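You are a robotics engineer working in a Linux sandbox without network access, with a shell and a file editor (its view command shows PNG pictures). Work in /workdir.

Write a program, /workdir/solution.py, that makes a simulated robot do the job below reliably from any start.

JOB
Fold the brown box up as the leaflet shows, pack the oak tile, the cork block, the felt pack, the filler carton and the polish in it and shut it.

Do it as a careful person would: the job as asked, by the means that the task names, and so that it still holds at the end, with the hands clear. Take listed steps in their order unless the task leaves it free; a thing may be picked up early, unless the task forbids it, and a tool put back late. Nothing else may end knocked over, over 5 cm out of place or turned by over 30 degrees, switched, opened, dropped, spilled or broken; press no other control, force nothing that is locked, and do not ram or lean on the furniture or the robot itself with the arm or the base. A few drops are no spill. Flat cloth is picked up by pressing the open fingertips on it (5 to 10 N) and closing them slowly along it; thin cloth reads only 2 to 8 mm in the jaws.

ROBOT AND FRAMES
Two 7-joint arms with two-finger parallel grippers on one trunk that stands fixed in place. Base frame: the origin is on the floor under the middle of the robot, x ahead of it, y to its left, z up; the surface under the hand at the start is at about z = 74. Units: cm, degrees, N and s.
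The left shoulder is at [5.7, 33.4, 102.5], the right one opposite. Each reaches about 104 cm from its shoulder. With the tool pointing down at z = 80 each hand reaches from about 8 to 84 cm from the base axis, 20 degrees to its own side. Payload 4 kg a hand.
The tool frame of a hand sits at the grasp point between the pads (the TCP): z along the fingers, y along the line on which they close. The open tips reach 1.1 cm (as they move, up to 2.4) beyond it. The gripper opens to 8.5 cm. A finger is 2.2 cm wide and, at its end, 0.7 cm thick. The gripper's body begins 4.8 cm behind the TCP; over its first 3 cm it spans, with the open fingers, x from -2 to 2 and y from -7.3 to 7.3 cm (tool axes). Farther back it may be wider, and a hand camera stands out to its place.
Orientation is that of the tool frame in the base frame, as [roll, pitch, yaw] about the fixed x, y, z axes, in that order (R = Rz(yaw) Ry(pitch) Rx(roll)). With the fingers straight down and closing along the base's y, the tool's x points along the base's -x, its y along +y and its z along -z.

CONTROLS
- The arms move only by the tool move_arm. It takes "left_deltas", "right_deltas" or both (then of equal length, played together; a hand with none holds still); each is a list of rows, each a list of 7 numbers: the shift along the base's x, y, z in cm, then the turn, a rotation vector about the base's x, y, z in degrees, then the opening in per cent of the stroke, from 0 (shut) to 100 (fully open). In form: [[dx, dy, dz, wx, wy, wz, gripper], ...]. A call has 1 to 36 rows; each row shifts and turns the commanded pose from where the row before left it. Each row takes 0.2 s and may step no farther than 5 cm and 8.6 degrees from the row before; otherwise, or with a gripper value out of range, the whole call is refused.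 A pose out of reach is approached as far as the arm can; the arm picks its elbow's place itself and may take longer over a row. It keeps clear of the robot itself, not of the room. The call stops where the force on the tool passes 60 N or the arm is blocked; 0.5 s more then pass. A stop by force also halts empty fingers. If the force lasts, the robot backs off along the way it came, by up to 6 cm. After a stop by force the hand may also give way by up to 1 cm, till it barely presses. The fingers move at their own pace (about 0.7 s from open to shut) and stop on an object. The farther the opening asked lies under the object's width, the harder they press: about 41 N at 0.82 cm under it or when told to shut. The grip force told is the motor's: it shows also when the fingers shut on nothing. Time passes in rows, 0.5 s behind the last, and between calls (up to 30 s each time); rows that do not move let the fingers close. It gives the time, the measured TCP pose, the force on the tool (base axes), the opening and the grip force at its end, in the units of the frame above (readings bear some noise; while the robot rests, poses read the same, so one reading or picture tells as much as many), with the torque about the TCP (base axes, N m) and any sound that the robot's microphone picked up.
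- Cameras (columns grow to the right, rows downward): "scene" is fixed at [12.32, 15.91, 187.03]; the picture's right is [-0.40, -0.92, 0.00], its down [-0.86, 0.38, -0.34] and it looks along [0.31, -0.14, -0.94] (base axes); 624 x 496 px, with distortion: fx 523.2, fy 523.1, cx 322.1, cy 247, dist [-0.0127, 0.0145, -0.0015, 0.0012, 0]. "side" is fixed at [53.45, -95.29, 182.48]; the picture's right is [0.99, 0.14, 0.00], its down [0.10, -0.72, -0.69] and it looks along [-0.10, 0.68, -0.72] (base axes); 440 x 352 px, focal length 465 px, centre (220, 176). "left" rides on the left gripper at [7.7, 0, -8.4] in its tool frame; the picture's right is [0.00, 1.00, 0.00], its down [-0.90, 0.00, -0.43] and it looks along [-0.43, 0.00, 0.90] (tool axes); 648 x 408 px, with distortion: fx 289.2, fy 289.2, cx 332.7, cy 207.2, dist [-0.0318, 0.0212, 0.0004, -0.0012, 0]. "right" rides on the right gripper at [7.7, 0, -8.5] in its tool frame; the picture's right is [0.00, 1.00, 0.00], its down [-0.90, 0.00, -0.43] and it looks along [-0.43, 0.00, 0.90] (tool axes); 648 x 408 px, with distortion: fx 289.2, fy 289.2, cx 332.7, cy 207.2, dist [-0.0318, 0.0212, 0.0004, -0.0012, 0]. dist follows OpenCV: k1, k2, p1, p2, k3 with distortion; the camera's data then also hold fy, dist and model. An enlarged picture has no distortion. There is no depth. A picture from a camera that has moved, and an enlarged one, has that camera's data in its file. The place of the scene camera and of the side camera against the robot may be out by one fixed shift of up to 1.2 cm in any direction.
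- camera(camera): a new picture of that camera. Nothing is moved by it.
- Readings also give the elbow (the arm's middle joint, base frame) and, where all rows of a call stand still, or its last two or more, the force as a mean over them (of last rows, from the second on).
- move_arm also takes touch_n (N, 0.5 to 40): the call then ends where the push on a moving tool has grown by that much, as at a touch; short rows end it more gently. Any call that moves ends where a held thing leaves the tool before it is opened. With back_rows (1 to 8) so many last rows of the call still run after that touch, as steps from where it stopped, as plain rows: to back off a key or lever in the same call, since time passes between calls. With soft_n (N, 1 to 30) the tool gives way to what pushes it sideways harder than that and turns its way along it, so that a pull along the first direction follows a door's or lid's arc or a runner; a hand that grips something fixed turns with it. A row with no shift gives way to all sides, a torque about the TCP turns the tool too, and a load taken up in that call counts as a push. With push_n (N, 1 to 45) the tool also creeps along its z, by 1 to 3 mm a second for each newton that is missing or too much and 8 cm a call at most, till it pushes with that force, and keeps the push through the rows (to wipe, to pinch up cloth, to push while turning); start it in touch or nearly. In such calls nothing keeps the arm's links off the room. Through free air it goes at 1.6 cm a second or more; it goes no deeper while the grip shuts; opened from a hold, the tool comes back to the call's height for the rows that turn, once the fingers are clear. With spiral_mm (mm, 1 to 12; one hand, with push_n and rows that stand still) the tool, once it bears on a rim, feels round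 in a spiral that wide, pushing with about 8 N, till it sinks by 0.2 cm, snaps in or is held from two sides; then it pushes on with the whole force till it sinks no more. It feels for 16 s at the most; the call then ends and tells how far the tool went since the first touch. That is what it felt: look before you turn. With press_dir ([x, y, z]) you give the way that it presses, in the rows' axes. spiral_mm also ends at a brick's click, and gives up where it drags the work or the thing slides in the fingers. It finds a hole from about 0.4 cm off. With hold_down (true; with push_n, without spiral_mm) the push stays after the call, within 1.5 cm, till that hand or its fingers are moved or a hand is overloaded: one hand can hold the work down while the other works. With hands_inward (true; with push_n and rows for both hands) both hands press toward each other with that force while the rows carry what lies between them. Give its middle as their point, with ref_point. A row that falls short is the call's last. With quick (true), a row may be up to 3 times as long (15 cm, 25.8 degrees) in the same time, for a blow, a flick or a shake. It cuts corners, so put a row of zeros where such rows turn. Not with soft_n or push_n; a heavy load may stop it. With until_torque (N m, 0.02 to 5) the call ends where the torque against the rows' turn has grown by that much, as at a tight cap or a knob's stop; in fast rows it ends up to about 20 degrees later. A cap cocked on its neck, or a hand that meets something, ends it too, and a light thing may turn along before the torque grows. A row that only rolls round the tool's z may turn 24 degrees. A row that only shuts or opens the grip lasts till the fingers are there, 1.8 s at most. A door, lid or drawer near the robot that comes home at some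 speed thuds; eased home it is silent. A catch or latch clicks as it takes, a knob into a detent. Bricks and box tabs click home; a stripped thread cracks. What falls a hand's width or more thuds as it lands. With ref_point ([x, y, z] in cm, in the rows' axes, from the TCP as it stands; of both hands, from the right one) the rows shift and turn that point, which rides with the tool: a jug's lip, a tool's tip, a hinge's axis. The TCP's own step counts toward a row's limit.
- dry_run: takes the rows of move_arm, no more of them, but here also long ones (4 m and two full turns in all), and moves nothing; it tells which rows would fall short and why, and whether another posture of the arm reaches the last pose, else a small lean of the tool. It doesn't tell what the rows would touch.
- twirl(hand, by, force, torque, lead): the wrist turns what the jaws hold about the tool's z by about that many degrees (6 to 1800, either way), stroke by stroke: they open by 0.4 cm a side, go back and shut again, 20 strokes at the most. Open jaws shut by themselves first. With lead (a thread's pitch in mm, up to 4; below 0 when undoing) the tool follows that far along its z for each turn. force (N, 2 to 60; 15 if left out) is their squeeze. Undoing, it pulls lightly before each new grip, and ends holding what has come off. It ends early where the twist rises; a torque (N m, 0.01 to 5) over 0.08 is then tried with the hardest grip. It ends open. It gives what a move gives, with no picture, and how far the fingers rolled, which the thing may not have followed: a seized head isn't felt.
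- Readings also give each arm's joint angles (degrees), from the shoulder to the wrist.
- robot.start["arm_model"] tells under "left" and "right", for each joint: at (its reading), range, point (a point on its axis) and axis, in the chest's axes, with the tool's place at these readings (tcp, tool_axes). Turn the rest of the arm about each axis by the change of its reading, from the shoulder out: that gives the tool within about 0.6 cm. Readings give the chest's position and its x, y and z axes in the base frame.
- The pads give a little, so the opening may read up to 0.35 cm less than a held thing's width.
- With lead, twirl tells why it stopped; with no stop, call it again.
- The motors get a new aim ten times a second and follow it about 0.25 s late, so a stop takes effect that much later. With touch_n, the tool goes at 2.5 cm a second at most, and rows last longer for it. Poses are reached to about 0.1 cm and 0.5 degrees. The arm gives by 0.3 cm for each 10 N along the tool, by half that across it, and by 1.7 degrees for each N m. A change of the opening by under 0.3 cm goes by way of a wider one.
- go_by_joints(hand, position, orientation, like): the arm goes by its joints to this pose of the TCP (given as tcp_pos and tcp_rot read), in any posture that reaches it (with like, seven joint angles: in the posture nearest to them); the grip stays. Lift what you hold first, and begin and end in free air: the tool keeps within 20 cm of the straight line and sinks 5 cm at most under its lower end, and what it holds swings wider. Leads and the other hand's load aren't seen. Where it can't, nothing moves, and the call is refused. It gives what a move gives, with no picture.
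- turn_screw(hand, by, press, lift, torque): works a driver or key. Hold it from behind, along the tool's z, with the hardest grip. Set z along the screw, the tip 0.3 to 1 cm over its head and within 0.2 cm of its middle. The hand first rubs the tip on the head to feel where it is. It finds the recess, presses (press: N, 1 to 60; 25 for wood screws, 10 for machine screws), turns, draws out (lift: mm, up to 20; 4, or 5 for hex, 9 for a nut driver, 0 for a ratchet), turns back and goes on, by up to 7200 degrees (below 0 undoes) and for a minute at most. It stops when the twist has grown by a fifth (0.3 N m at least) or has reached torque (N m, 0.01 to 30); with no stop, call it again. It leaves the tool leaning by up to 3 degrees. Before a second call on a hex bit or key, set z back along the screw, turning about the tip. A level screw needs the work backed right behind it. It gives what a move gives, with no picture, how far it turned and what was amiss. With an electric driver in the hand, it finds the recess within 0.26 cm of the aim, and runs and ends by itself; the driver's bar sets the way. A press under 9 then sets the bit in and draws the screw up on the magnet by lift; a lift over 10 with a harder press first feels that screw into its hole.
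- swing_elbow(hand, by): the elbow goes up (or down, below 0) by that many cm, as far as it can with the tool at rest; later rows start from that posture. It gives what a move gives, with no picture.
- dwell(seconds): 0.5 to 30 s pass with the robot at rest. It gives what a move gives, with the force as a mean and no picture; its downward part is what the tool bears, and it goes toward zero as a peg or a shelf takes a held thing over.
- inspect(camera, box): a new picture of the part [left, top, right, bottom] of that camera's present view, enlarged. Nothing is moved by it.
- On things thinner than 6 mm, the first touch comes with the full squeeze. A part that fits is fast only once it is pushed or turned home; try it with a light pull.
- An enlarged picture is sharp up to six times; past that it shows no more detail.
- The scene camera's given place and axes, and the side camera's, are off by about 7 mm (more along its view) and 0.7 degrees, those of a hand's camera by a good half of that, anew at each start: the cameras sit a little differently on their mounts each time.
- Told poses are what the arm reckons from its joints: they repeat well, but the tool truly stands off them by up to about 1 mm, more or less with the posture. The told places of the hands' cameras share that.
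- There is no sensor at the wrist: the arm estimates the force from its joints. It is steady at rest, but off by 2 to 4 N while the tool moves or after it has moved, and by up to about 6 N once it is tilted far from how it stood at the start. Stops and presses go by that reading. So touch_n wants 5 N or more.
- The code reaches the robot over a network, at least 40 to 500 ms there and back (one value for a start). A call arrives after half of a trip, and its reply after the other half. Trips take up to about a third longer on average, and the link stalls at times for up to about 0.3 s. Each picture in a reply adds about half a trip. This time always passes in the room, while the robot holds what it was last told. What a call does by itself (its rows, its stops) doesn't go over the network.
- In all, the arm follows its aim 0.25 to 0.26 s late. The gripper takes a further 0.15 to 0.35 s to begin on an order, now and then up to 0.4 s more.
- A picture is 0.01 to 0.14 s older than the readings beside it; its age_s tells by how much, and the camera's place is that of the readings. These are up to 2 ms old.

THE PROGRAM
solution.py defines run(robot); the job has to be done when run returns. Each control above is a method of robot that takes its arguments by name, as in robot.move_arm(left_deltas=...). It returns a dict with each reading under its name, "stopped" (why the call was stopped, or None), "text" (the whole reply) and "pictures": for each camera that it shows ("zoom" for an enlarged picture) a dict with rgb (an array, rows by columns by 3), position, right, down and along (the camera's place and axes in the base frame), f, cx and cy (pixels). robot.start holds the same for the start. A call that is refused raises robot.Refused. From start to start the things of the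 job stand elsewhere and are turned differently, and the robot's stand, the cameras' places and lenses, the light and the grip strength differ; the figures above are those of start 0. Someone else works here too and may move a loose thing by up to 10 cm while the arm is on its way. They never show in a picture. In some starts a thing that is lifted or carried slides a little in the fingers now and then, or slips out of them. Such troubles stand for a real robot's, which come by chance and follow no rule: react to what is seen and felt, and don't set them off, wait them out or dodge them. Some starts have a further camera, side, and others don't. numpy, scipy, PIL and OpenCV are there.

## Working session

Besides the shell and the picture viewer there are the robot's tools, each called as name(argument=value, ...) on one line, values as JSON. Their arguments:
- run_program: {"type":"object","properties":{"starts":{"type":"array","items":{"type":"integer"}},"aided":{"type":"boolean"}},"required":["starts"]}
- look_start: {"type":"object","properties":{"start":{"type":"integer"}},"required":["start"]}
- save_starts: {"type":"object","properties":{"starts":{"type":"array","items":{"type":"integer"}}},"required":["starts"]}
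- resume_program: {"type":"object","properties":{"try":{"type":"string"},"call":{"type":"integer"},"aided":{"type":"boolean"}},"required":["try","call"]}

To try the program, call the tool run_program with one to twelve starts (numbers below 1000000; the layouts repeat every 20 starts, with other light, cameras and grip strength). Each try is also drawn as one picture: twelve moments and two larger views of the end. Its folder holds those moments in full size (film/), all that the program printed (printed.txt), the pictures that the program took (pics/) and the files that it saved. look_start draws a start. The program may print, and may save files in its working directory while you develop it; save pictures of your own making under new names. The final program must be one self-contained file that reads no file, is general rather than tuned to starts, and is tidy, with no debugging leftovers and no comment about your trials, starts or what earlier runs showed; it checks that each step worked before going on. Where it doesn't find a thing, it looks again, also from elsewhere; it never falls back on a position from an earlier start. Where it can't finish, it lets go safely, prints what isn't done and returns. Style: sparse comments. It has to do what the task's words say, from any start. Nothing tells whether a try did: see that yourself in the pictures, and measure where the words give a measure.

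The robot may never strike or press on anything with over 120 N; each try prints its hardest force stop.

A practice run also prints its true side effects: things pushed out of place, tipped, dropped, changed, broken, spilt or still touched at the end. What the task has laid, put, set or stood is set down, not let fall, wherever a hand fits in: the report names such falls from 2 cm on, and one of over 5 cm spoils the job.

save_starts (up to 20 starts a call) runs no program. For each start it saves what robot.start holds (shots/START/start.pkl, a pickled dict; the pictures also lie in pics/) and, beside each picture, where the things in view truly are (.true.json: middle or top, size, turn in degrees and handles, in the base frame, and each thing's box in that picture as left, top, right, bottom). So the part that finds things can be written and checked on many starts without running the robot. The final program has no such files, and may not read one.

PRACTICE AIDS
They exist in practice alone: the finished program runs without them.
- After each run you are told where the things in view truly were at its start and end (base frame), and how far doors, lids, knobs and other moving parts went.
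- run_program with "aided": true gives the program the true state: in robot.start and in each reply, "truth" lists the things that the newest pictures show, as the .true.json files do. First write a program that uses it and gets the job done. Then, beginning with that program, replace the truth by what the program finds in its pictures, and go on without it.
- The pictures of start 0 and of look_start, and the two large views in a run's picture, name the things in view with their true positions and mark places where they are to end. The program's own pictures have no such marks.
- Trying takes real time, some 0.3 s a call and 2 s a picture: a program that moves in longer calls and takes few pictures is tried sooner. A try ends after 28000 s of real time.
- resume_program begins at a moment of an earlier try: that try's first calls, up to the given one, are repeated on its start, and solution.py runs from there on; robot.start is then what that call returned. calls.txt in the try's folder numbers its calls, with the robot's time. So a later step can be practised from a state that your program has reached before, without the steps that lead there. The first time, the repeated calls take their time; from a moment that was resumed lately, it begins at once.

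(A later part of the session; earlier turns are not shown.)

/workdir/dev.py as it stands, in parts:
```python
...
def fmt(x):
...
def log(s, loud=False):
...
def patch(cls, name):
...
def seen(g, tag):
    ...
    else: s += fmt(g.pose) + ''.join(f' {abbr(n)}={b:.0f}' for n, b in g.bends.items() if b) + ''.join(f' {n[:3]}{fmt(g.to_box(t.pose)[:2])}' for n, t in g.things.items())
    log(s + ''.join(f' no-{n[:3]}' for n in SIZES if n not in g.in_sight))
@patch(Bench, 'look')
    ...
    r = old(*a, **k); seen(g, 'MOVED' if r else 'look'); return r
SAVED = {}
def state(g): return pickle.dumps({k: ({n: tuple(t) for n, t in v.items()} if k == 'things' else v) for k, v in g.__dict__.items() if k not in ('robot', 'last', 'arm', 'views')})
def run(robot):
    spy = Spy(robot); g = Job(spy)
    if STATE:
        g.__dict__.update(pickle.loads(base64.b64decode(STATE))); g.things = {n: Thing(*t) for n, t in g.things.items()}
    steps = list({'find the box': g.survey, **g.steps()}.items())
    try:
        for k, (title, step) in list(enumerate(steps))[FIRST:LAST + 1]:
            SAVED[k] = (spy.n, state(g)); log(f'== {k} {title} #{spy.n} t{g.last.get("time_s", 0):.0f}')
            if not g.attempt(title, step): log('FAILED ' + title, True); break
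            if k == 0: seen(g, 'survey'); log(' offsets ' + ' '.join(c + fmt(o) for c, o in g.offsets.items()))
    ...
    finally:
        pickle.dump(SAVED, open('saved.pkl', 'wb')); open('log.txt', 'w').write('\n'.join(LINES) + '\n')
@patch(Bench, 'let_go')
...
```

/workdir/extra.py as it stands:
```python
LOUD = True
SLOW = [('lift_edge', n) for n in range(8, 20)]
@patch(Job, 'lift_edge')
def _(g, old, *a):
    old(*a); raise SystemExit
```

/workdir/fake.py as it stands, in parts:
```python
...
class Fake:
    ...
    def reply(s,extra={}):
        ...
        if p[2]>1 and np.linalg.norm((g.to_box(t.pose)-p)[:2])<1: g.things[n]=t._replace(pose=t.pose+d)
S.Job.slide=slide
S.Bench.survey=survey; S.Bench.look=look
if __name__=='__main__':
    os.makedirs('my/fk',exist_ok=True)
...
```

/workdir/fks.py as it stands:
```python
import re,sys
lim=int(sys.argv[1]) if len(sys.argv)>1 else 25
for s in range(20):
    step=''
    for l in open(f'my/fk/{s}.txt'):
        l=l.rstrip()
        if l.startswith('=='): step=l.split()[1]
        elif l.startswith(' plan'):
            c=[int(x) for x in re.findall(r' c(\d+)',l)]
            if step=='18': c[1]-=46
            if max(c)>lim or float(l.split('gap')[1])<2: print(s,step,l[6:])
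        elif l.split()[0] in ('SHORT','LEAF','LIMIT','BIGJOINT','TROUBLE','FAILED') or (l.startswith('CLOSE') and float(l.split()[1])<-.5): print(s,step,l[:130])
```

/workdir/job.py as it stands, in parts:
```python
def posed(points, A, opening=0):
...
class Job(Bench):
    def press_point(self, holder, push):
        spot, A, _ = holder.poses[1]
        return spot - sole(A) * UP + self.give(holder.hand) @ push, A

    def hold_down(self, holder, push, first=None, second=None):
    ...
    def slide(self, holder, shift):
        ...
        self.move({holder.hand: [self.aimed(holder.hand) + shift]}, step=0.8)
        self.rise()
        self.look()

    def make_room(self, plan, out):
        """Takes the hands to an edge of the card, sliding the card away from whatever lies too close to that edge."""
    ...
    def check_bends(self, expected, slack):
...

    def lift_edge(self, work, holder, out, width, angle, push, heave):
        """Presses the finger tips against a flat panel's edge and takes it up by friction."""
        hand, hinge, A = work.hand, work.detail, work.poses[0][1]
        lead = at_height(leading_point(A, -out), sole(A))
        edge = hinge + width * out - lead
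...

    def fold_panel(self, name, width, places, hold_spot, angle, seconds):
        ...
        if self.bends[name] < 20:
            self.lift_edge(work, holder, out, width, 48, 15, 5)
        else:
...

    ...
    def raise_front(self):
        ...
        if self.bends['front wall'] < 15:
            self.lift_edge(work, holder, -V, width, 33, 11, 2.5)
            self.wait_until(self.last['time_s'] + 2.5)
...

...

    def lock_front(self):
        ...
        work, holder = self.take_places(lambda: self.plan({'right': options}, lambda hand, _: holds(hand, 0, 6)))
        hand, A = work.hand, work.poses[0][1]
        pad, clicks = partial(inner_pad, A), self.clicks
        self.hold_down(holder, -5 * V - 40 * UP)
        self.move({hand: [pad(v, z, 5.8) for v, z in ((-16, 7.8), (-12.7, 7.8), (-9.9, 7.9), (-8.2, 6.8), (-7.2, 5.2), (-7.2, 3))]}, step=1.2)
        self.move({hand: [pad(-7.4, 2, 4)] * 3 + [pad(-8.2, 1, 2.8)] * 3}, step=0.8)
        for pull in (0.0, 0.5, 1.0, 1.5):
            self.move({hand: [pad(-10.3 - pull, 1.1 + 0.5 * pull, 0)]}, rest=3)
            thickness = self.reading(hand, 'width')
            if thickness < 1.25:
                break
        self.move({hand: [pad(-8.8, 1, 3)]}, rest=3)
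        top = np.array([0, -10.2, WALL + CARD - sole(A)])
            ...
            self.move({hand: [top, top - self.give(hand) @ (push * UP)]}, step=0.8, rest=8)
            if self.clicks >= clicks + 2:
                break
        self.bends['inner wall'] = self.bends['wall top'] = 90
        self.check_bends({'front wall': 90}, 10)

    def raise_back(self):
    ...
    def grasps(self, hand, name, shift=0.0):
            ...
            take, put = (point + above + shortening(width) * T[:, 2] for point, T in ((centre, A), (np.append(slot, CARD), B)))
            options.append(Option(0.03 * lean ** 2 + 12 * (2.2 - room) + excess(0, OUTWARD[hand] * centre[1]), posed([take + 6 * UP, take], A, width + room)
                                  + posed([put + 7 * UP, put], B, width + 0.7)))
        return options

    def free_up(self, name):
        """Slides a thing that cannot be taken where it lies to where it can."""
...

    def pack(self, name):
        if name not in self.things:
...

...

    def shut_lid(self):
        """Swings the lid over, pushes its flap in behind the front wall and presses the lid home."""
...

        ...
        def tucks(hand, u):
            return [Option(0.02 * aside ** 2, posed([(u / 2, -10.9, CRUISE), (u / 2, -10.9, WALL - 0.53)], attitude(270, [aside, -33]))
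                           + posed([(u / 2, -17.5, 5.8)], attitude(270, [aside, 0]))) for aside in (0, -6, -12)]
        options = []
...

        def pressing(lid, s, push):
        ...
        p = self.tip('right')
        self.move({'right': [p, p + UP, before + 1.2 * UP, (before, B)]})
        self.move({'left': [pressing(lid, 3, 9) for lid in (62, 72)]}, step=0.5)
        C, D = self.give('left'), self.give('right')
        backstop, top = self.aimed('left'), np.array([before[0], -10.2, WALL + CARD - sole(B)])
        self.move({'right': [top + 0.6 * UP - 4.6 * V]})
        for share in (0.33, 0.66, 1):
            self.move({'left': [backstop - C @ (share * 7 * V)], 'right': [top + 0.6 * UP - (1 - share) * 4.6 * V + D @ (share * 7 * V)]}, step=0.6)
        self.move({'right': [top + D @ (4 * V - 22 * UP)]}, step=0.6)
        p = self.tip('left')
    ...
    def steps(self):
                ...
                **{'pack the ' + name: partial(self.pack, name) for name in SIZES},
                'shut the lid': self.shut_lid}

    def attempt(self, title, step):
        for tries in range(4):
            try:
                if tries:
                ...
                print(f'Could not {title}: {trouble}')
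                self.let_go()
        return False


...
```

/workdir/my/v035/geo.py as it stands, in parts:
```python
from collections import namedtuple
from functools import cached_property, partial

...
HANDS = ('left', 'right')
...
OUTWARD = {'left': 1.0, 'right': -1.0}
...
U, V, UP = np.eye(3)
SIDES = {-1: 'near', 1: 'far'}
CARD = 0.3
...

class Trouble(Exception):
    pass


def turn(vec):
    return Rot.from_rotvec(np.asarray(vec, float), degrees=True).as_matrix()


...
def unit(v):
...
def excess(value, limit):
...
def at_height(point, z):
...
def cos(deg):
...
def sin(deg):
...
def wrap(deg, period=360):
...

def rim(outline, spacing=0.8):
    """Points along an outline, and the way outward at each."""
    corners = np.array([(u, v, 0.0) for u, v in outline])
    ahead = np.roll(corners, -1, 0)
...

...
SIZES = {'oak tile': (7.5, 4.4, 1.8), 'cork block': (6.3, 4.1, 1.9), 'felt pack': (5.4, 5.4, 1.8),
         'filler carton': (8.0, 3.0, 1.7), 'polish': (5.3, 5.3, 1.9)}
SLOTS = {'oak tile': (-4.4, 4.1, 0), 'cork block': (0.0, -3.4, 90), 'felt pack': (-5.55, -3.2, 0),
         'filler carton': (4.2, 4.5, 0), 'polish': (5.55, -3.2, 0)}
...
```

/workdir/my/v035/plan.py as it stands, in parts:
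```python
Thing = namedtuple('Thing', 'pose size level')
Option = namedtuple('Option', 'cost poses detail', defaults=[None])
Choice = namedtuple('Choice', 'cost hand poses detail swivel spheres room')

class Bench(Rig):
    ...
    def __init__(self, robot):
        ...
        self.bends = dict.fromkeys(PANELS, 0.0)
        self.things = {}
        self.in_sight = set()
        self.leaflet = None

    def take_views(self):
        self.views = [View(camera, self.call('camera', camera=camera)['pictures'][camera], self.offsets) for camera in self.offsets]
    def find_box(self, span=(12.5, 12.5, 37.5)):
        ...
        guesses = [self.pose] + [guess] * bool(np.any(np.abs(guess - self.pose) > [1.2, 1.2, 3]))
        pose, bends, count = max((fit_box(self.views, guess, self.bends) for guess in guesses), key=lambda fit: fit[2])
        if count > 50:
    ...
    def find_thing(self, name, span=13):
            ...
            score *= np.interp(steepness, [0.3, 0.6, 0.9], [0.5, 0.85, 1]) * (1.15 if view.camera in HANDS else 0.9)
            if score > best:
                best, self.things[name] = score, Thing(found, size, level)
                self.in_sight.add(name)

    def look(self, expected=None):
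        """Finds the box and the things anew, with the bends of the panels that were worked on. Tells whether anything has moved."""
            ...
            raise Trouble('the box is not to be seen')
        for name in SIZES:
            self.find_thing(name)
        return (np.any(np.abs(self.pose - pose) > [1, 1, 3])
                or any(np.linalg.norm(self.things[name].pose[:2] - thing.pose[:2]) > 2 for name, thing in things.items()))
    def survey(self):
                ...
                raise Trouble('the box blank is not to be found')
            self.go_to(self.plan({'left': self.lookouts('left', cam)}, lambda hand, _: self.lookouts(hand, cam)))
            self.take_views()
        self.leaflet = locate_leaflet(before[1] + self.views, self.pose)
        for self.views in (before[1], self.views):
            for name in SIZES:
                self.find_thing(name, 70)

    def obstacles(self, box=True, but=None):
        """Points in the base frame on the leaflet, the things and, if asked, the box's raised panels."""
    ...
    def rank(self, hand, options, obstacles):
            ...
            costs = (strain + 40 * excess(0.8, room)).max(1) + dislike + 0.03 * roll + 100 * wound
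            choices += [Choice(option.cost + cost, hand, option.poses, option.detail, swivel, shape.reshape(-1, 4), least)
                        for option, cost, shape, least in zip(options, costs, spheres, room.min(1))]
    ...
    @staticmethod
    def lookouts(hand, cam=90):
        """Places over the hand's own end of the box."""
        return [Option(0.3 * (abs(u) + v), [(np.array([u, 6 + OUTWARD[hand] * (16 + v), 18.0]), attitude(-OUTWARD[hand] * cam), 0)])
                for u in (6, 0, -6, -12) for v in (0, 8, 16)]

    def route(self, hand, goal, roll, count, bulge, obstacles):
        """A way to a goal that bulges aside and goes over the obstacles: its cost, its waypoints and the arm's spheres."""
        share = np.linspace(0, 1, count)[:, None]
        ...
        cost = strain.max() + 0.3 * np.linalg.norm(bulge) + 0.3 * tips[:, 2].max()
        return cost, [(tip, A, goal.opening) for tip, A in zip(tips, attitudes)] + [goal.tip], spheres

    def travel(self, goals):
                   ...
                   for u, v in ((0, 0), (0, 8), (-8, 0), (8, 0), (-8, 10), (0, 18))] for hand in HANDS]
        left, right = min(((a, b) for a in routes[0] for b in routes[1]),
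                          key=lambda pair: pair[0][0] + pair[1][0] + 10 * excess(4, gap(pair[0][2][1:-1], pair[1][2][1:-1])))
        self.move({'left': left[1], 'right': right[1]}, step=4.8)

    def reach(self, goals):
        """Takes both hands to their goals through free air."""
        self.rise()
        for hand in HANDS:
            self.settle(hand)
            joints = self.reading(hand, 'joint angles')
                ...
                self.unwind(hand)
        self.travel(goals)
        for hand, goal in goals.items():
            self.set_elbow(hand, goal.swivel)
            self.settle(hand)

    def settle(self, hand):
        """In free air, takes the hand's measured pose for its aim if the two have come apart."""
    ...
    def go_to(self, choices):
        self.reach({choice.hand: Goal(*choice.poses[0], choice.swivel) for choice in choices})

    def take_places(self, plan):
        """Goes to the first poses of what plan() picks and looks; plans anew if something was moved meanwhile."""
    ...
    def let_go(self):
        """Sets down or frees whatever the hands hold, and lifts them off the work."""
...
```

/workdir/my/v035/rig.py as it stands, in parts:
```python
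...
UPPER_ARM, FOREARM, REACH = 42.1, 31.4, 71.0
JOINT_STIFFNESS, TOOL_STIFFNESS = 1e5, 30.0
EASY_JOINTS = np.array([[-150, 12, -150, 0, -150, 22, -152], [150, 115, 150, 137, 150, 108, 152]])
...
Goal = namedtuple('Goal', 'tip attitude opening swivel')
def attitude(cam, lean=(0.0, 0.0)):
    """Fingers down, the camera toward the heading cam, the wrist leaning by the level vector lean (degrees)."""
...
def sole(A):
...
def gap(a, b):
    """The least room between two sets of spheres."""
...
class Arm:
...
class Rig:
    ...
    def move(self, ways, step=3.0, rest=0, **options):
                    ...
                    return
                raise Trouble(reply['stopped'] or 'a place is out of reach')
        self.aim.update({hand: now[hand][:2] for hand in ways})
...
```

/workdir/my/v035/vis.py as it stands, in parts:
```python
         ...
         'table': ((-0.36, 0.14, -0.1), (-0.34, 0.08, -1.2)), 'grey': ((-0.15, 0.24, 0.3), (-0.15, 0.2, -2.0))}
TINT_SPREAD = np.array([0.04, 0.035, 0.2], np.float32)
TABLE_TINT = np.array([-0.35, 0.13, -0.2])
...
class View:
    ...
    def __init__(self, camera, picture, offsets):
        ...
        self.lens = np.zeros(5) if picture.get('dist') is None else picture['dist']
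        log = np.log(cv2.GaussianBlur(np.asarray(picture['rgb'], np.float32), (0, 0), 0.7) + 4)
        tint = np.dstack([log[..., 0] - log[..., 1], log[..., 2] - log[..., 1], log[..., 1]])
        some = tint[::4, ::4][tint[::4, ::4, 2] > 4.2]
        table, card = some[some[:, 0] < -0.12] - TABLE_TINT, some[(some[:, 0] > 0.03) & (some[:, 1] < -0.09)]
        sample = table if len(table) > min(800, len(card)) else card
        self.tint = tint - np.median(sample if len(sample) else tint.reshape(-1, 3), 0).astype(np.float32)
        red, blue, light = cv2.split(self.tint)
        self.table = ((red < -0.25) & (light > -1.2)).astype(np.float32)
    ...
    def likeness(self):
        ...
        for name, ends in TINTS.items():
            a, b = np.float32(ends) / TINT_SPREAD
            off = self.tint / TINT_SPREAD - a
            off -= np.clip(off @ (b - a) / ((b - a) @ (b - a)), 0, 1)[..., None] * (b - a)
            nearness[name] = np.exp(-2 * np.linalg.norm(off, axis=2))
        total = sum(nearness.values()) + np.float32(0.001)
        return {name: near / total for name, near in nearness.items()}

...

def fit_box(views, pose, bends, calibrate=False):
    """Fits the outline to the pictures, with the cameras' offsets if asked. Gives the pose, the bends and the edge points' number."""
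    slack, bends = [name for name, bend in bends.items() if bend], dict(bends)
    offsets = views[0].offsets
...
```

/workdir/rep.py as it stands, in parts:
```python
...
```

```bash
cd /workdir && rm -f extra.py && python3 - <<'E'
from rep import rep
rep('geo.py',"from functools import","from contextlib import suppress\nfrom functools import",
"""class Trouble(Exception):
    pass
""","""class Trouble(Exception):
    pass


class Slip(Trouble):
    pass
""")
rep('vis.py',"""        self.tint = tint - np.median(sample if len(sample) else tint.reshape(-1, 3), 0).astype(np.float32)
""","""        self.card_tint = np.median(sample if len(sample) else tint.reshape(-1, 3), 0).astype(np.float32)
        self.tint = tint - self.card_tint
""",
"""        log = np.log(cv2.GaussianBlur(np.asarray(picture['rgb'], np.float32), (0, 0), 0.7) + 4)
        tint = np.dstack([log[..., 0] - log[..., 1], log[..., 2] - log[..., 1], log[..., 1]])
""","""        tint = np.log(cv2.GaussianBlur(np.asarray(picture['rgb'], np.float32), (0, 0), 0.7) + BLACK) @ TO_TINT
""",
"TINT_SPREAD =","TO_TINT, BLACK = np.float32([[1, 0, 0], [-1, -1, 1], [0, 1, 0]]), 4\nTINT_SPREAD =",
"""            a, b = np.float32(ends) / TINT_SPREAD
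            off = self.tint / TINT_SPREAD - a
            off -= np.clip(off @ (b - a) / ((b - a) @ (b - a)), 0, 1)[..., None] * (b - a)
""","""            clipped = np.minimum((ends + self.card_tint) @ np.linalg.inv(TO_TINT), np.log(255 + BLACK)) @ TO_TINT
            a, b = np.float32(clipped - self.card_tint) / TINT_SPREAD
            off = self.tint / TINT_SPREAD - a
            off -= np.clip(off @ (b - a) / max((b - a) @ (b - a), 0.01), 0, 1)[..., None] * (b - a)
""",
"{name: near / total for","{name: np.minimum(1, 1.4 * near / total) for",
"def fit_box(views, pose, bends, calibrate=False):","def fit_box(views, pose, bends, fast=(), calibrate=False):",
"for name, bend in bends.items() if bend], dict","for name, bend in bends.items() if bend and name not in fast], dict")
rep('rig.py',"""                raise Trouble(reply['stopped'] or 'a place is out of reach')""",
"""                reason = reply['stopped'] or 'a place is out of reach'
                raise (Slip if 'left the tool' in reason else Trouble)(reason)""")
E
grep -h "left the tool" runs/035*/log.txt | head -3; python3 my/t6.py | cut -c1-110
python3 - <<'E'
import numpy as np
from util import truth
for s in range(20):
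    T=truth(s); b=T['brown box']; a=np.radians(b['yaw']); R=np.array([[np.cos(a),np.sin(a)],[-np.sin(a),np.cos(a)]])
    print(s,np.round(b['centre'][:2]),round(b['yaw']),' '.join(n[:3]+str(np.round(R@(np.array(T[n]['centre'][:2])-b['centre'][:2])).astype(int).tolist()).replace(' ','') for n in ('oak tile','cork block','felt pack','filler carton','polish') if n in T))
E
```

```text
STOP #137 stopped in row 3 (right hand): the held thing left the tool; the commanded pose is now the measured one
TROUBLE #137 stopped in row 3 (right hand): the held thing left the tool; the commanded pose is now the measured one
16 351 scene  oak 0.88 cor 0.66 fel 0.92 fil 0.89 pol 0.27 [-0.12  0.18 -0.02] own0.36 rgb[144.5 151.5 158.5]
16 351 right  oak 0.30 cor 0.89 fel 0.98 fil 0.97 pol 0.86 [-0.12  0.21  0.28] own0.84 rgb[254.  254.  253.5]
16 351 left  oak 0.01 cor 0.00 fel 0.00 fil 0.00 pol 0.00
16 351 side  oak 0.91 cor 0.66 fel 0.90 fil 0.73 pol 0.43 [-0.09  0.16 -0.8 ] own0.43 rgb[52.  52.5 52.5]
16 357 scene  oak 0.87 cor 0.61 fel 0.92 fil 0.89 pol 0.31 [-0.1   0.11 -0.15] own0.46 rgb[125.5 125.  119.5]
16 357 right  oak 0.65 cor 0.84 fel 0.99 fil 0.98 pol 0.93 [-0.12  0.19  0.3 ] own0.93 rgb[254.  254.  245.5]
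16 357 left  oak 0.01 cor 0.00 fel 0.00 fil 0.00 pol 0.00
16 357 side  oak 0.91 cor 0.66 fel 0.90 fil 0.88 pol 0.85 [-0.09  0.15  0.42] own0.92 rgb[254.  254.  239.5]
6 314 scene  oak 0.94 cor 0.59 fel 0.96 fil 0.93 pol 0.17 [-0.15  0.25  0.17] own0.16 rgb[159.5 168.5 181. ]
6 314 right  oak 0.53 cor 0.87 fel 0.20 fil 0.97 pol 0.98 [-0.12  0.2   0.38] own0.98 rgb[254. 254. 253.]
6 314 left  oak 0.01 cor 0.00 fel 0.00 fil 0.00 pol 0.00
6 314 side  oak 0.90 cor 0.79 fel 0.90 fil 0.80 pol 0.70 [-0.09  0.15  0.44] own0.73 rgb[199.5 200.  185. ]
19 333 scene  oak 0.97 cor 0.76 fel 0.98 fil 0.98 pol 0.97 [-0.1   0.08  0.37] own0.96 rgb[213.5 211.  197. ]
19 333 right  oak 0.42 cor 0.87 fel 1.00 fil 0.98 pol 0.88 [-0.1   0.15  0.47] own0.88 rgb[233. 232. 215.]
19 333 left  oak 0.01 cor 0.00 fel 0.00 fil 0.00 pol 0.00
19 333 side  oak 0.89 cor 0.72 fel 0.89 fil 0.90 pol 0.89 [-0.1   0.09  0.46] own0.97 rgb[217. 215. 202.]
0 [49.  3.] -19 oak[7,51] cor[-19,35] fel[7,-42] fil[1,-29] pol[-9,-32]
1 [ 55. -22.] -7 oak[11,59] cor[-3,52] fel[5,-31] fil[14,-33] pol[-7,-28]
2 [ 47. -24.] -13 oak[-15,48] cor[-9,58] fel[4,-32] fil[15,-27] pol[-9,-35]
3 [48. -6.] -17 oak[13,51] cor[-19,43] fel[0,-40] fil[17,-32] pol[-5,-29]
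4 [56. -6.] -26 oak[-22,16] cor[-21,38] fel[10,-43] fil[18,-38] pol[4,-35]
5 [ 40. -17.] -19 oak[17,46] cor[-15,53] fel[14,-30] fil[24,-30] pol[-3,-29]
6 [56.  4.] -7 oak[9,49] cor[-12,48] fel[-11,-29] fil[10,-36] pol[-8,-40]
7 [42.  1.] 11 oak[10,57] cor[3,48] fel[-13,-34] fil[2,-35] pol[-20,-21]
8 [49. -7.] -21 oak[-22,36] cor[-6,52] fel[11,-29] fil[21,-23] pol[23,-36]
9 [51. -6.] -15 oak[-15,49] cor[-9,61] fel[25,-29] fil[18,-19] pol[-1,-30]
10 [62. -6.] -16 oak[-4,46] cor[-18,45] fel[9,-30] fil[19,-23] pol[-1,-29]
11 [ 47. -21.] -8 oak[-4,52] cor[-13,42] fel[-2,-26] fil[6,-38] pol[-11,-30]
12 [58. -2.] 11 oak[3,50] cor[25,51] fel[1,-30] fil[-10,-33] pol[-19,-25]
13 [ 57. -22.] -23 oak[-1,57] cor[-23,39] fel[8,-29] fil[31,-20] pol[-4,-25]
14 [ 48. -10.] 16 oak[21,37] cor[34,49] fel[-18,-24] fil[-7,-35] pol[-21,-13]
15 [60.  4.] -15 oak[14,47] cor[-13,45] fel[1,-28] fil[26,-35] pol[3,-43]
16 [53. -2.] -5 oak[16,43] cor[-10,46] fel[12,-33] fil[-5,-30] pol[2,-42]
17 [51. -7.] 9 oak[5,48] cor[17,42] fel[-3,-35] fil[-18,-45] pol[-21,-21]
18 [51. -4.] -24 oak[-3,50] cor[-22,32] fel[11,-25] fil[27,-41] pol[2,-28]
19 [44. -8.] -8 oak[3,51] cor[-9,52] fel[13,-30] fil[4,-35] pol[-5,-28]
```

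```bash
cd /workdir && python3 - <<'E'
from rep import rep
rep('plan.py',"""        self.things = {}
""","""        self.fast = set()
        self.things = {}
""","""        self.leaflet = None
""","""        self.leaflet = None
        self.chosen, self.failed = (), []
""",
"fit_box(self.views, guess, self.bends) for","fit_box(self.views, guess, self.bends, self.fast) for",
"""            if score > best:
""","""            if score > best:
                found[2] = pose[2] + wrap(found[2] - pose[2], 90 if size[0] == size[1] else 180)
""",
"""        for name in SIZES:
            self.find_thing(name)
        return""","""        for name in things:
            self.find_thing(name)
        return""",
"""            self.go_to(self.plan({'left': self.lookouts('left', cam)}, lambda hand, _: self.lookouts(hand, cam)))
            self.take_views()
        self.leaflet = locate_leaflet(before[1] + self.views, self.pose)
        for self.views in (before[1], self.views):
            for name in SIZES:
                self.find_thing(name, 70)
""","""            self.go_to_lookouts(cam)
            self.take_views()
        self.leaflet = locate_leaflet(before[1] + self.views, self.pose)
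        for views in (before[1], self.views):
            self.views = views
            for name in SIZES:
                self.find_thing(name, 70)

    def seek(self, name):
        for cam, spread in ((90, 0), (90, 22), (0, 12), (-90, 8)):
            self.go_to_lookouts(cam, spread)
            self.look()
            self.find_thing(name, 70)
            if name in self.in_sight:
                return
        raise Trouble('it is not to be seen')
""",
"""            choices += [Choice(""","""            for tip, A, _ in (choice.poses[0] for choice in self.failed if choice.hand == hand):
                costs += 6 * (np.abs(tips[:, 0] - tip).max(1) < 1) + 6 * (np.abs(attitudes[:, 0] - A).max((1, 2)) < 0.1)
            choices += [Choice(""",
'''    def lookouts(hand, cam=90):
        """Places over the hand's own end of the box."""
        return [Option(0.3 * (abs(u) + v), [(np.array([u, 6 + OUTWARD[hand] * (16 + v), 18.0]), attitude(-OUTWARD[hand] * cam), 0)])
''','''    def lookouts(hand, cam=90, spread=0):
        """Places over the hand's own end of the box."""
        out = OUTWARD[hand]
        return [Option(0.3 * (abs(u) + v), [(np.array([u, 6 + out * (16 + spread + v), 18.0]), attitude(-out * cam), 0)])
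''',
"""        self.reach({choice.hand: Goal(*choice.poses[0], choice.swivel) for choice in choices})
""","""        self.chosen = choices
        self.reach({choice.hand: Goal(*choice.poses[0], choice.swivel) for choice in choices})

    def go_to_lookouts(self, *how):
        self.go_to(self.plan({'left': self.lookouts('left', *how)}, lambda hand, _: self.lookouts(hand, *how)))
""")
s=open('job.py').read()
a,b=s.index("    def pack(self, name):"),s.index("    def shut_lid(self):")
s=s[:a]+'''    def pick_up(self, name):
        def plan():
            grasps = {hand: self.grasps(hand, name) for hand in HANDS}
            return self.plan(grasps, lambda hand, _: self.lookouts(hand), self.obstacles(but=name))
        if name not in self.things:
            self.seek(name)
        work = plan()[0]
        if work.cost > 75 or work.room < 0.1:
            self.free_up(name)
        work, helper = self.take_places(plan)
        work = work._replace(poses=self.grasps(work.hand, name)[work.detail].poses)
        hand, (over, take, _, _), width = work.hand, work.poses, self.things.pop(name).size[1]
        if name not in self.in_sight:
            raise Trouble('it is no longer there')
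        self.move({hand: [over, take[0] + 2.5 * UP]}, step=2.0)
        self.move({hand: [take]}, step=0.5, touch_n=10)
        if self.tip(hand)[2] > take[0][2] + 0.7:
            raise Trouble('the fingers have met something on their way down')
        self.move({hand: [(self.aimed(hand), None, width - 0.7)]}, rest=3)
        if not self.grips(hand) or self.reading(hand, 'width') > width + 0.6:
            self.move({hand: [(self.aimed(hand), None, take[2])]}, rest=3)
            raise Trouble('it is not squarely between the fingers')
        return work, helper

    def slid(self, name, work):
        """How far the held thing lies off the middle of the pads, as seen over its place."""
        put, A, _ = work.poses[3]
        view = next(view for view in self.views if view.camera == work.hand)
        middle = at_height(SLOTS[name], CARD) + self.tip(work.hand) - put
        pose = at_height(self.to_base(middle), self.pose[2] + SLOTS[name][2])
        pose, score = max((locate_thing(view, name, SIZES[name], pose, 0, middle[2] - sag) for sag in (0, 0.4, 0.8, 1.2)),
                          key=lambda fit: fit[1])
        along = unit(at_height(A[:, 0], 0))
        return (score > 0.5) * ((self.to_box(pose) - middle) @ along) * along

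    def put_in(self, name, work, helper):
        hand, (_, _, above, (put, A, opening)) = work.hand, work.poses
        self.reach({hand: Goal(*above[:2], self.opening[hand], work.swivel), helper.hand: Goal(*helper.poses[0], helper.swivel)})
        self.look()
        put = put - self.slid(name, work)
        self.move({hand: [at_height(put, above[0][2]), (put + 3 * UP, A)]}, step=2.0)
        if not self.grips(hand):
            raise Slip('it has slipped from the fingers')
        self.move({hand: [put - 0.3 * UP]}, step=0.4, touch_n=7)
        self.move({hand: [(self.tip(hand), None, opening)]}, rest=3)
        self.move({hand: [self.aimed(hand) - 3 * A[:, 2]]})
        self.rise([hand], 12)
        self.things[name] = Thing(at_height(self.to_base(put), self.pose[2] + SLOTS[name][2]), SIZES[name], CARD)

    def in_place(self, name):
        return name in self.things and np.abs(self.to_box(self.things[name].pose) - SLOTS[name])[:2].max() < 1.2

    def pack(self, name):
        self.put_in(name, *self.pick_up(name))
        self.look()
        if name not in self.in_sight:
            self.seek(name)
        if not self.in_place(name):
            raise Trouble('it is not in its place')

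    def check_packing(self):
        for name in SIZES:
            if not self.in_place(name):
                self.pack(name)
        self.things.clear()

'''+s[b:]
open('job.py','w').write(s)
rep('job.py',"""        return spot - sole(A) * UP + self.give(holder.hand) @ push, A
""","""        give = self.give(holder.hand) @ push
        return spot - sole(A) * UP + give / max(1, np.linalg.norm(give) / MOST_GIVE), A
""",
"def lift_edge(self, work, holder, out,","def lift_edge(self, work, holder, hinge, out,",
"""        hand, hinge, A = work.hand, work.detail, work.poses[0][1]
        lead =""","""        hand, A = work.hand, work.poses[0][1]
        lead =""",
"self.lift_edge(work, holder, out,","self.lift_edge(work, holder, hinge, out,",
"self.lift_edge(work, holder, -V,","self.lift_edge(work, holder, hinge, -V,",
"""        pad, clicks = partial(inner_pad, A), self.clicks
""","""        pad = partial(inner_pad, A)
""",
"""        for pull in (0.0, 0.5, 1.0, 1.5):
            self.move({hand: [pad(-10.3 - pull, 1.1 + 0.5 * pull, 0)]}, rest=3)
            thickness = self.reading(hand, 'width')
            if thickness < 1.25:
                break
""","""        # When the roll snaps flat, the robot may take that for a held thing leaving its fingers.
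        with suppress(Slip):
            for pull in (0.0, 0.5, 1.0, 1.5):
                self.move({hand: [pad(-10.3 - pull, 1.1 + 0.5 * pull, 0)]}, rest=3)
                if self.reading(hand, 'width') < 1.25:
                    break
""",
"""            if self.clicks >= clicks + 2:
                break
        self.bends['inner wall'] = self.bends['wall top'] = 90
        self.check_bends({'front wall': 90}, 10)
""","""            if self.clicks >= 2:
                break
        self.bends.update(LOCKED)
        self.check_bends({'front wall': 90}, 10)
        if not self.clicks:
            raise Trouble('the tabs have not clicked')
        self.bends.update(LOCKED)
        self.fast.update(LOCKED)
""",
"""            options.append(Option(0.03 * lean ** 2 + 12 * (2.2 - room) + excess(0, OUTWARD[hand] * centre[1]), posed([take + 6 * UP, take], A, width + room)
                                  + posed([put + 7 * UP, put], B, width + 0.7)))
""","""            poses = posed([take + 6 * UP, take], A, width + room) + posed([put + 7 * UP, put], B, width + 0.7)
            options.append(Option(0.03 * lean ** 2 + 12 * (2.2 - room) + excess(0, OUTWARD[hand] * centre[1]), poses, len(options)))
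""",
"posed([(u / 2, -17.5, 5.8)]","posed([(u / 2, -17.5, 4.5)]",
"before + 1.2 * UP, (before, B)","before + 2.5 * UP, (before, B)",
"pressing(lid, 3, 9)","pressing(lid, 3, 6)",
"""        self.move({'right': [top + 0.6 * UP - 4.6 * V]})
        for share in (0.33, 0.66, 1):
            self.move({'left': [backstop - C @ (share * 7 * V)], 'right': [top + 0.6 * UP - (1 - share) * 4.6 * V + D @ (share * 7 * V)]}, step=0.6)
""","""        self.move({'right': [before + 1.5 * V]})
        idle = self.force('right')
        stages = (2, -3.3, -0.7), (4, -2.3, 0.6), (7, 0, 0.6)
        self.move({'left': [backstop - C @ (push * V) for push, _, _ in stages],
                   'right': [top + [0, v, z] + D @ (push * V) for push, v, z in stages]}, step=0.4, rest=2)
        if (idle - self.force('right')) @ V < 3:
            raise Trouble('the finger has missed the flap')
""",
"""        self.rise()
        self.wait_until(self.last['time_s'] + 3)
        self.bends.update({'back wall': 90, 'flap': 90})
""","""        self.bends.update({'back wall': 90, 'lid': 90, 'flap': 90})
        self.rise(height=16)
        self.go_to_lookouts(-90)
""",
"""                'shut the lid'""","""                'check the packing': self.check_packing,
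                'shut the lid'""",
"""        for tries in range(4):
""","""        self.failed = []
        for tries in range(4):
""",
"""                self.let_go()
        return False""","""                self.failed += self.chosen
                self.let_go()
        return False""")
rep('rig.py',"JOINT_STIFFNESS, TOOL_STIFFNESS = 1e5, 30.0","JOINT_STIFFNESS, TOOL_STIFFNESS, MOST_GIVE = 1e5, 30.0, 3.3")
rep('geo.py',"""

def rim(outline""","""LOCKED = {'front wall': 90, 'wall top': 95, 'inner wall': 85,
          **{f'{name} {part}': 90 for name in SIDES.values() for part in ('side', 'front ear')}}


def rim(outline""")
rep('dev.py',"""SAVED = {}
""","""SAVED = {}
LOOKS = []
@patch(Bench, 'take_views')
def _(g, old):
    old(); LOOKS.append((g.robot.n, state(g), pickle.dumps(g.robot.truth)))
@patch(Job, 'slid')
def _(g, old, name, work):
    r = old(name, work); t = g.robot.truth.get(name)
    log(f' slid {fmt(r)}' + (f" true {fmt(g.to_box(t['centre']) - at_height(SLOTS[name], CARD + SIZES[name][2] / 2) - g.tip(work.hand) + work.poses[3][0])} tilt {t['tilt']}" if t else ''))
    return r
""","open('log.txt', 'w')","pickle.dump(LOOKS, open('looks.pkl', 'wb')); open('log.txt', 'w')",
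"for n in SIZES if n not in g.in_sight","for n in g.things if n not in g.in_sight")
rep('fake.py',"S.Job.slide=slide","S.Job.slide=slide; S.Job.slid=lambda *a:np.zeros(3)")
rep('fks.py',"'18'","'19'")
E
python3 mk.py 99 && nproc && (seq 0 19 | xargs -P1 -n20 python3 fake.py | grep -c DONE); python3 fks.py 40
```

```text
2
0
0 19 BIGJOINT 74
0 19 TROUBLE #180 the finger has missed the flap
0 19 BIGJOINT 228
0 19 BIGJOINT 303
0 19 TROUBLE #195 the finger has missed the flap
0 19 BIGJOINT 155
0 19 LIMIT {'r7'}
0 19 SHORT #202 right row 12 0.4 [ 18.1  27.2  -4.  133.5  52.2 -18.9 175. ]
0 19 TROUBLE #202 a place is out of reach
0 19 LIMIT {'r7'}
0 19 LIMIT {'r7'}
0 19 BIGJOINT 141
0 19 LIMIT {'r7'}
0 19 SHORT #210 right row 14 0.8 [-20.2  40.2 -52.8 127.2  58.3   6.4 175. ]
0 19 TROUBLE #210 a place is out of reach
0 19 LIMIT {'r7'}
0 19 LIMIT {'r7'}
0 19 FAILED shut the lid
1 19 TROUBLE #185 the finger has missed the flap
1 19 TROUBLE #197 the finger has missed the flap
1 19 TROUBLE #209 the finger has missed the flap
1 19 TROUBLE #221 the finger has missed the flap
1 19 FAILED shut the lid
2 19 TROUBLE #179 the finger has missed the flap
2 19 TROUBLE #191 the finger has missed the flap
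2 19 TROUBLE #204 the finger has missed the flap
2 19 TROUBLE #220 the finger has missed the flap
2 19 FAILED shut the lid
3 19 TROUBLE #187 the finger has missed the flap
3 19 TROUBLE #200 the finger has missed the flap
3 19 TROUBLE #214 the finger has missed the flap
3 19 TROUBLE #226 the finger has missed the flap
3 19 FAILED shut the lid
4 5 l c65 [16.9,12.4,6]A(90;-16,24) sw32 + r c1 [0,-6,9]A(180;-0,-8) sw32 gap5.1
4 5 LEAF 0.4
4 19 TROUBLE #185 the finger has missed the flap
4 19 LIMIT {'r7'}
4 19 BIGJOINT 86
4 19 TROUBLE #200 the finger has missed the flap
4 19 TROUBLE #212 the finger has missed the flap
4 19 TROUBLE #226 the finger has missed the flap
4 19 FAILED shut the lid
5 0 BIGJOINT 86
5 4 r c78 [-17.6,-12.4,6]A(-90;28,-32) sw12 + l c1 [0,6,9]A(180;-0,8) sw32 gap5.8
5 4 LIMIT {'r4'}
5 19 TROUBLE #182 the finger has missed the flap
5 19 TROUBLE #194 the finger has missed the flap
5 19 TROUBLE #209 the finger has missed the flap
5 19 l c16 [-3,38.5,2.9]A(90;-0,35) sw32 + r c97 [-1.5,-10.9,9]A(-90;-0,-33) sw12 gap6.6
5 19 TROUBLE #223 the finger has missed the flap
5 19 FAILED shut the lid
6 19 TROUBLE #180 the finger has missed the flap
6 19 TROUBLE #193 the finger has missed the flap
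6 19 TROUBLE #206 the finger has missed the flap
6 19 BIGJOINT 78
6 19 TROUBLE #220 the finger has missed the flap
6 19 FAILED shut the lid
7 19 TROUBLE #182 the finger has missed the flap
7 19 TROUBLE #194 the finger has missed the flap
7 19 TROUBLE #207 the finger has missed the flap
7 19 TROUBLE #221 the finger has missed the flap
7 19 FAILED shut the lid
8 19 TROUBLE #185 the finger has missed the flap
8 19 TROUBLE #198 the finger has missed the flap
8 19 BIGJOINT 170
8 19 TROUBLE #213 the finger has missed the flap
8 19 TROUBLE #225 the finger has missed the flap
8 19 FAILED shut the lid
9 19 TROUBLE #182 the finger has missed the flap
9 19 TROUBLE #195 the finger has missed the flap
9 19 LIMIT {'r7'}
9 19 TROUBLE #209 the finger has missed the flap
9 19 LIMIT {'r7'}
9 19 LIMIT {'r7'}
9 19 TROUBLE #223 the finger has missed the flap
9 19 FAILED shut the lid
10 19 TROUBLE #183 the finger has missed the flap
10 19 TROUBLE #195 the finger has missed the flap
10 19 TROUBLE #207 the finger has missed the flap
10 19 TROUBLE #219 the finger has missed the flap
10 19 FAILED shut the lid
11 19 TROUBLE #176 the finger has missed the flap
11 19 TROUBLE #188 the finger has missed the flap
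11 19 TROUBLE #201 the finger has missed the flap
11 19 TROUBLE #217 the finger has missed the flap
11 19 FAILED shut the lid
12 19 TROUBLE #184 the finger has missed the flap
12 19 TROUBLE #196 the finger has missed the flap
12 19 TROUBLE #210 the finger has missed the flap
12 19 TROUBLE #223 the finger has missed the flap
12 19 FAILED shut the lid
13 5 l c53 [17.6,12.4,6]A(-90;-28,32) sw12 + r c1 [0,-6,9]A(-90;-0,-8) sw32 gap3.9
13 14 l c45 [-23.3,39.4,6.6]A(-66;11,-25) sw32 + r c2 [0,-18,18]A(90;-0,-0) sw32 gap8.9
13 14 l c45 [-23.3,39.4,6.6]A(-66;11,-25) sw32 + r c2 [0,-18,18]A(90;-0,-0) sw32 gap8.9
13 16 r c92 [30.7,-20.3,6.6]A(-73;-5,17) sw32 + l c3 [-6,22,18]A(-90;-0,-0) sw32 gap7.6
13 16 TROUBLE slide [-6.  0.  0.]
13 19 TROUBLE #182 the finger has missed the flap
13 19 TROUBLE #194 the finger has missed the flap
13 19 TROUBLE #206 the finger has missed the flap
13 19 TROUBLE #219 the finger has missed the flap
13 19 FAILED shut the lid
14 12 LIMIT {'l6'}
14 12 LIMIT {'l6'}
14 19 TROUBLE #179 the finger has missed the flap
14 19 TROUBLE #191 the finger has missed the flap
14 19 TROUBLE #203 the finger has missed the flap
14 19 l c52 [-3,38.5,2.9]A(90;-0,35) sw-12 + r c59 [-1.5,-10.9,9]A(-90;-12,-33) sw32 gap6.5
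14 19 TROUBLE #215 the finger has missed the flap
14 19 FAILED shut the lid
15 13 l c65 [13.8,47.4,6.8]A(151;-31,17) sw32 + r c2 [0,-10,18]A(90;-0,-0) sw32 gap10.3
15 13 l c65 [13.8,47.4,6.8]A(151;-31,17) sw32 + r c2 [0,-10,18]A(90;-0,-0) sw32 gap10.3
15 19 TROUBLE #184 the finger has missed the flap
15 19 TROUBLE #196 the finger has missed the flap
15 19 TROUBLE #209 the finger has missed the flap
15 19 TROUBLE #222 the finger has missed the flap
15 19 FAILED shut the lid
16 2 r c57 [16.8,-3.5,7]A(180;-0,-14) sw32 + l c4 [-5,-1.5,9]A(180;-16,-0) sw32 gap3.2
16 2 TROUBLE slide [-2. -0. -0.]
16 19 TROUBLE #191 the finger has missed the flap
16 19 TROUBLE #203 the finger has missed the flap
16 19 BIGJOINT 72
16 19 TROUBLE #217 the finger has missed the flap
16 19 TROUBLE #233 the finger has missed the flap
16 19 FAILED shut the lid
17 19 TROUBLE #176 the finger has missed the flap
17 19 TROUBLE #190 the finger has missed the flap
17 19 TROUBLE #202 the finger has missed the flap
17 19 TROUBLE #214 the finger has missed the flap
17 19 FAILED shut the lid
18 19 BIGJOINT 73
18 19 TROUBLE #184 the finger has missed the flap
18 19 TROUBLE #196 the finger has missed the flap
18 19 TROUBLE #208 the finger has missed the flap
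18 19 LIMIT {'r7'}
18 19 BIGJOINT 100
18 19 LIMIT {'r4'}
18 19 TROUBLE #223 the finger has missed the flap
18 19 FAILED shut the lid
19 0 BIGJOINT 121
19 19 TROUBLE #185 the finger has missed the flap
19 19 TROUBLE #197 the finger has missed the flap
19 19 TROUBLE #211 the finger has missed the flap
19 19 TROUBLE #224 the finger has missed the flap
19 19 FAILED shut the lid
```

```bash
cd /workdir && python3 - <<'E'
from rep import rep
rep('plan.py','''Choice = namedtuple(''','''Route = namedtuple('Route', 'cost way swivels spheres touchy')
Choice = namedtuple(''',
'''"""A way to a goal that bulges aside and goes over the obstacles: its cost, its waypoints and the arm's spheres."""''',
'''"""A way to a goal that bulges aside and goes over the obstacles. It is touchy if a straying elbow would straighten the wrist."""''',
"""        return cost, [(tip, A, goal.opening) for tip, A in zip(tips, attitudes)] + [goal.tip], spheres
""","""        touchy = min(self.posture(hand, tips, attitudes, 0, swivels + stray)[0][:, 5].min() for stray in (-30, -15, 15, 30)) < 18
        return Route(cost, [(tip, A, goal.opening) for tip, A in zip(tips, attitudes)] + [goal.tip], swivels, spheres[1:-1], touchy)
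""",
"""        left, right = min(((a, b) for a in routes[0] for b in routes[1]),
                          key=lambda pair: pair[0][0] + pair[1][0] + 10 * excess(4, gap(pair[0][2][1:-1], pair[1][2][1:-1])))
        self.move({'left': left[1], 'right': right[1]}, step=4.8)
""","""        left, right = min(((a, b) for a in routes[0] for b in routes[1]),
                          key=lambda pair: pair[0].cost + pair[1].cost + 10 * excess(4, gap(pair[0].spheres, pair[1].spheres)))
        stride = 5 if left.touchy or right.touchy else count + 1
        for end in range(stride, count + 1 + stride, stride):
            self.move({'left': left.way[end - stride:end], 'right': right.way[end - stride:end]}, step=4.8)
            for hand, route in zip(HANDS, (left, right)):
                self.set_elbow(hand, route.swivels[min(end, count - 1)])
                self.settle(hand)
""",
"""        self.travel(goals)
        for hand, goal in goals.items():
            self.set_elbow(hand, goal.swivel)
            self.settle(hand)
""","""        self.travel(goals)
""")
rep('fake.py',"if __name__","""_steps=S.Job.steps
def force(g,hand):
    g.robot.flip=not getattr(g.robot.robot,'flip',False); g.robot.robot.flip=g.robot.flip
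    return np.array([0,-9.*g.robot.n,0]) if sys._getframe(1).f_code.co_name=='shut_lid' else np.zeros(3)
S.Rig.force=force
def steps(g):
    def twice(f):
        n=[int(os.environ.get('RETRY',0))]
        def step():
            f()
            if n[0]: n[0]-=1; raise S.Trouble('injected')
        return step
    return {k:f if 'pack' in k else twice(f) for k,f in _steps(g).items()}
S.Job.steps=steps
if __name__""")
rep('fks.py',"elif l.split()[0] in","elif 'injected' in l: pass\n        elif l.split()[0] in")
E
python3 mk.py 99 && (seq 0 19 | RETRY=1 xargs -P2 -n10 sh -c 'd=$(mktemp -d); ln -s /workdir/shots /workdir/my $d; cd $d; PYTHONPATH=/workdir python3 /workdir/fake.py "$@" 2>&1' _ | grep "DONE\|Error" | awk '{print $1}' | sort | uniq -c); python3 fks.py 70 | cut -c1-90 | head -50
```

```text
      2 ModuleNotFoundError:
0 19 BIGJOINT 74
0 19 TROUBLE #180 the finger has missed the flap
0 19 BIGJOINT 228
0 19 BIGJOINT 303
0 19 TROUBLE #195 the finger has missed the flap
0 19 BIGJOINT 155
0 19 LIMIT {'r7'}
0 19 SHORT #202 right row 12 0.4 [ 18.1  27.2  -4.  133.5  52.2 -18.9 175. ]
0 19 TROUBLE #202 a place is out of reach
0 19 LIMIT {'r7'}
0 19 LIMIT {'r7'}
0 19 BIGJOINT 141
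0 19 LIMIT {'r7'}
0 19 SHORT #210 right row 14 0.8 [-20.2  40.2 -52.8 127.2  58.3   6.4 175. ]
0 19 TROUBLE #210 a place is out of reach
0 19 LIMIT {'r7'}
0 19 LIMIT {'r7'}
0 19 FAILED shut the lid
1 19 TROUBLE #185 the finger has missed the flap
1 19 TROUBLE #197 the finger has missed the flap
1 19 TROUBLE #209 the finger has missed the flap
1 19 TROUBLE #221 the finger has missed the flap
1 19 FAILED shut the lid
2 19 TROUBLE #179 the finger has missed the flap
2 19 TROUBLE #191 the finger has missed the flap
2 19 TROUBLE #204 the finger has missed the flap
2 19 TROUBLE #220 the finger has missed the flap
2 19 FAILED shut the lid
3 19 TROUBLE #187 the finger has missed the flap
3 19 TROUBLE #200 the finger has missed the flap
3 19 TROUBLE #214 the finger has missed the flap
3 19 TROUBLE #226 the finger has missed the flap
3 19 FAILED shut the lid
4 5 LEAF 0.4
4 19 TROUBLE #185 the finger has missed the flap
4 19 LIMIT {'r7'}
4 19 BIGJOINT 86
4 19 TROUBLE #200 the finger has missed the flap
4 19 TROUBLE #212 the finger has missed the flap
4 19 TROUBLE #226 the finger has missed the flap
4 19 FAILED shut the lid
5 0 BIGJOINT 86
5 4 r c78 [-17.6,-12.4,6]A(-90;28,-32) sw12 + l c1 [0,6,9]A(180;-0,8) sw32 gap5.8
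5 4 LIMIT {'r4'}
5 19 TROUBLE #182 the finger has missed the flap
5 19 TROUBLE #194 the finger has missed the flap
5 19 TROUBLE #209 the finger has missed the flap
5 19 TROUBLE #223 the finger has missed the flap
5 19 FAILED shut the lid
6 19 TROUBLE #180 the finger has missed the flap
```

```bash
cd /workdir && cat > fall.sh <<'E'
# [RETRY=1] fall.sh [cost limit]: stand-in on all 20 layouts, two at a time
rm -f my/fk/*.txt; python3 mk.py 99
seq 0 19 | xargs -P2 -n10 sh -c 'd=$(mktemp -d -p /workdir/my); ln -s /workdir/shots /workdir/my $d; cd $d; python3 /workdir/fake.py "$@" 2>&1; rm $d/*; rmdir $d' _ | grep "DONE\|Error" | sed 's/DONE.*/DONE/' | sort | uniq -c
python3 fks.py ${1:-70} | cut -c1-100 | head -${2:-40}
E
RETRY=1 sh fall.sh
```

```text
     20 DONE
4 5 LEAF 0.4
4 5 LEAF 0.4
5 0 BIGJOINT 86
5 4 r c78 [-17.6,-12.4,6]A(-90;28,-32) sw12 + l c1 [0,6,9]A(180;-0,8) sw32 gap5.8
5 4 LIMIT {'r4'}
5 4 r c78 [-17.7,-12.4,6]A(-90;28,-8) sw32 + l c10 [0,6,9]A(180;-0,16) sw32 gap3.5
5 19 BIGJOINT 97
7 6 BIGJOINT 74
7 19 BIGJOINT 88
8 19 LIMIT {'r7'}
8 19 LIMIT {'r7'}
9 19 BIGJOINT 74
13 16 r c92 [30.7,-20.3,6.6]A(-73;-5,17) sw32 + l c3 [-6,22,18]A(-90;-0,-0) sw32 gap7.6
13 16 TROUBLE slide [-6.  0.  0.]
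14 12 LIMIT {'l6'}
14 12 LIMIT {'l6'}
14 19 BIGJOINT 89
16 2 TROUBLE slide [-2. -0. -0.]
19 0 BIGJOINT 121
```

```bash
cd /workdir && python3 mk.py 99 && mkdir -p my/v039 && cp geo.py vis.py rig.py plan.py job.py my/v039/
```

```text
(no output)
```

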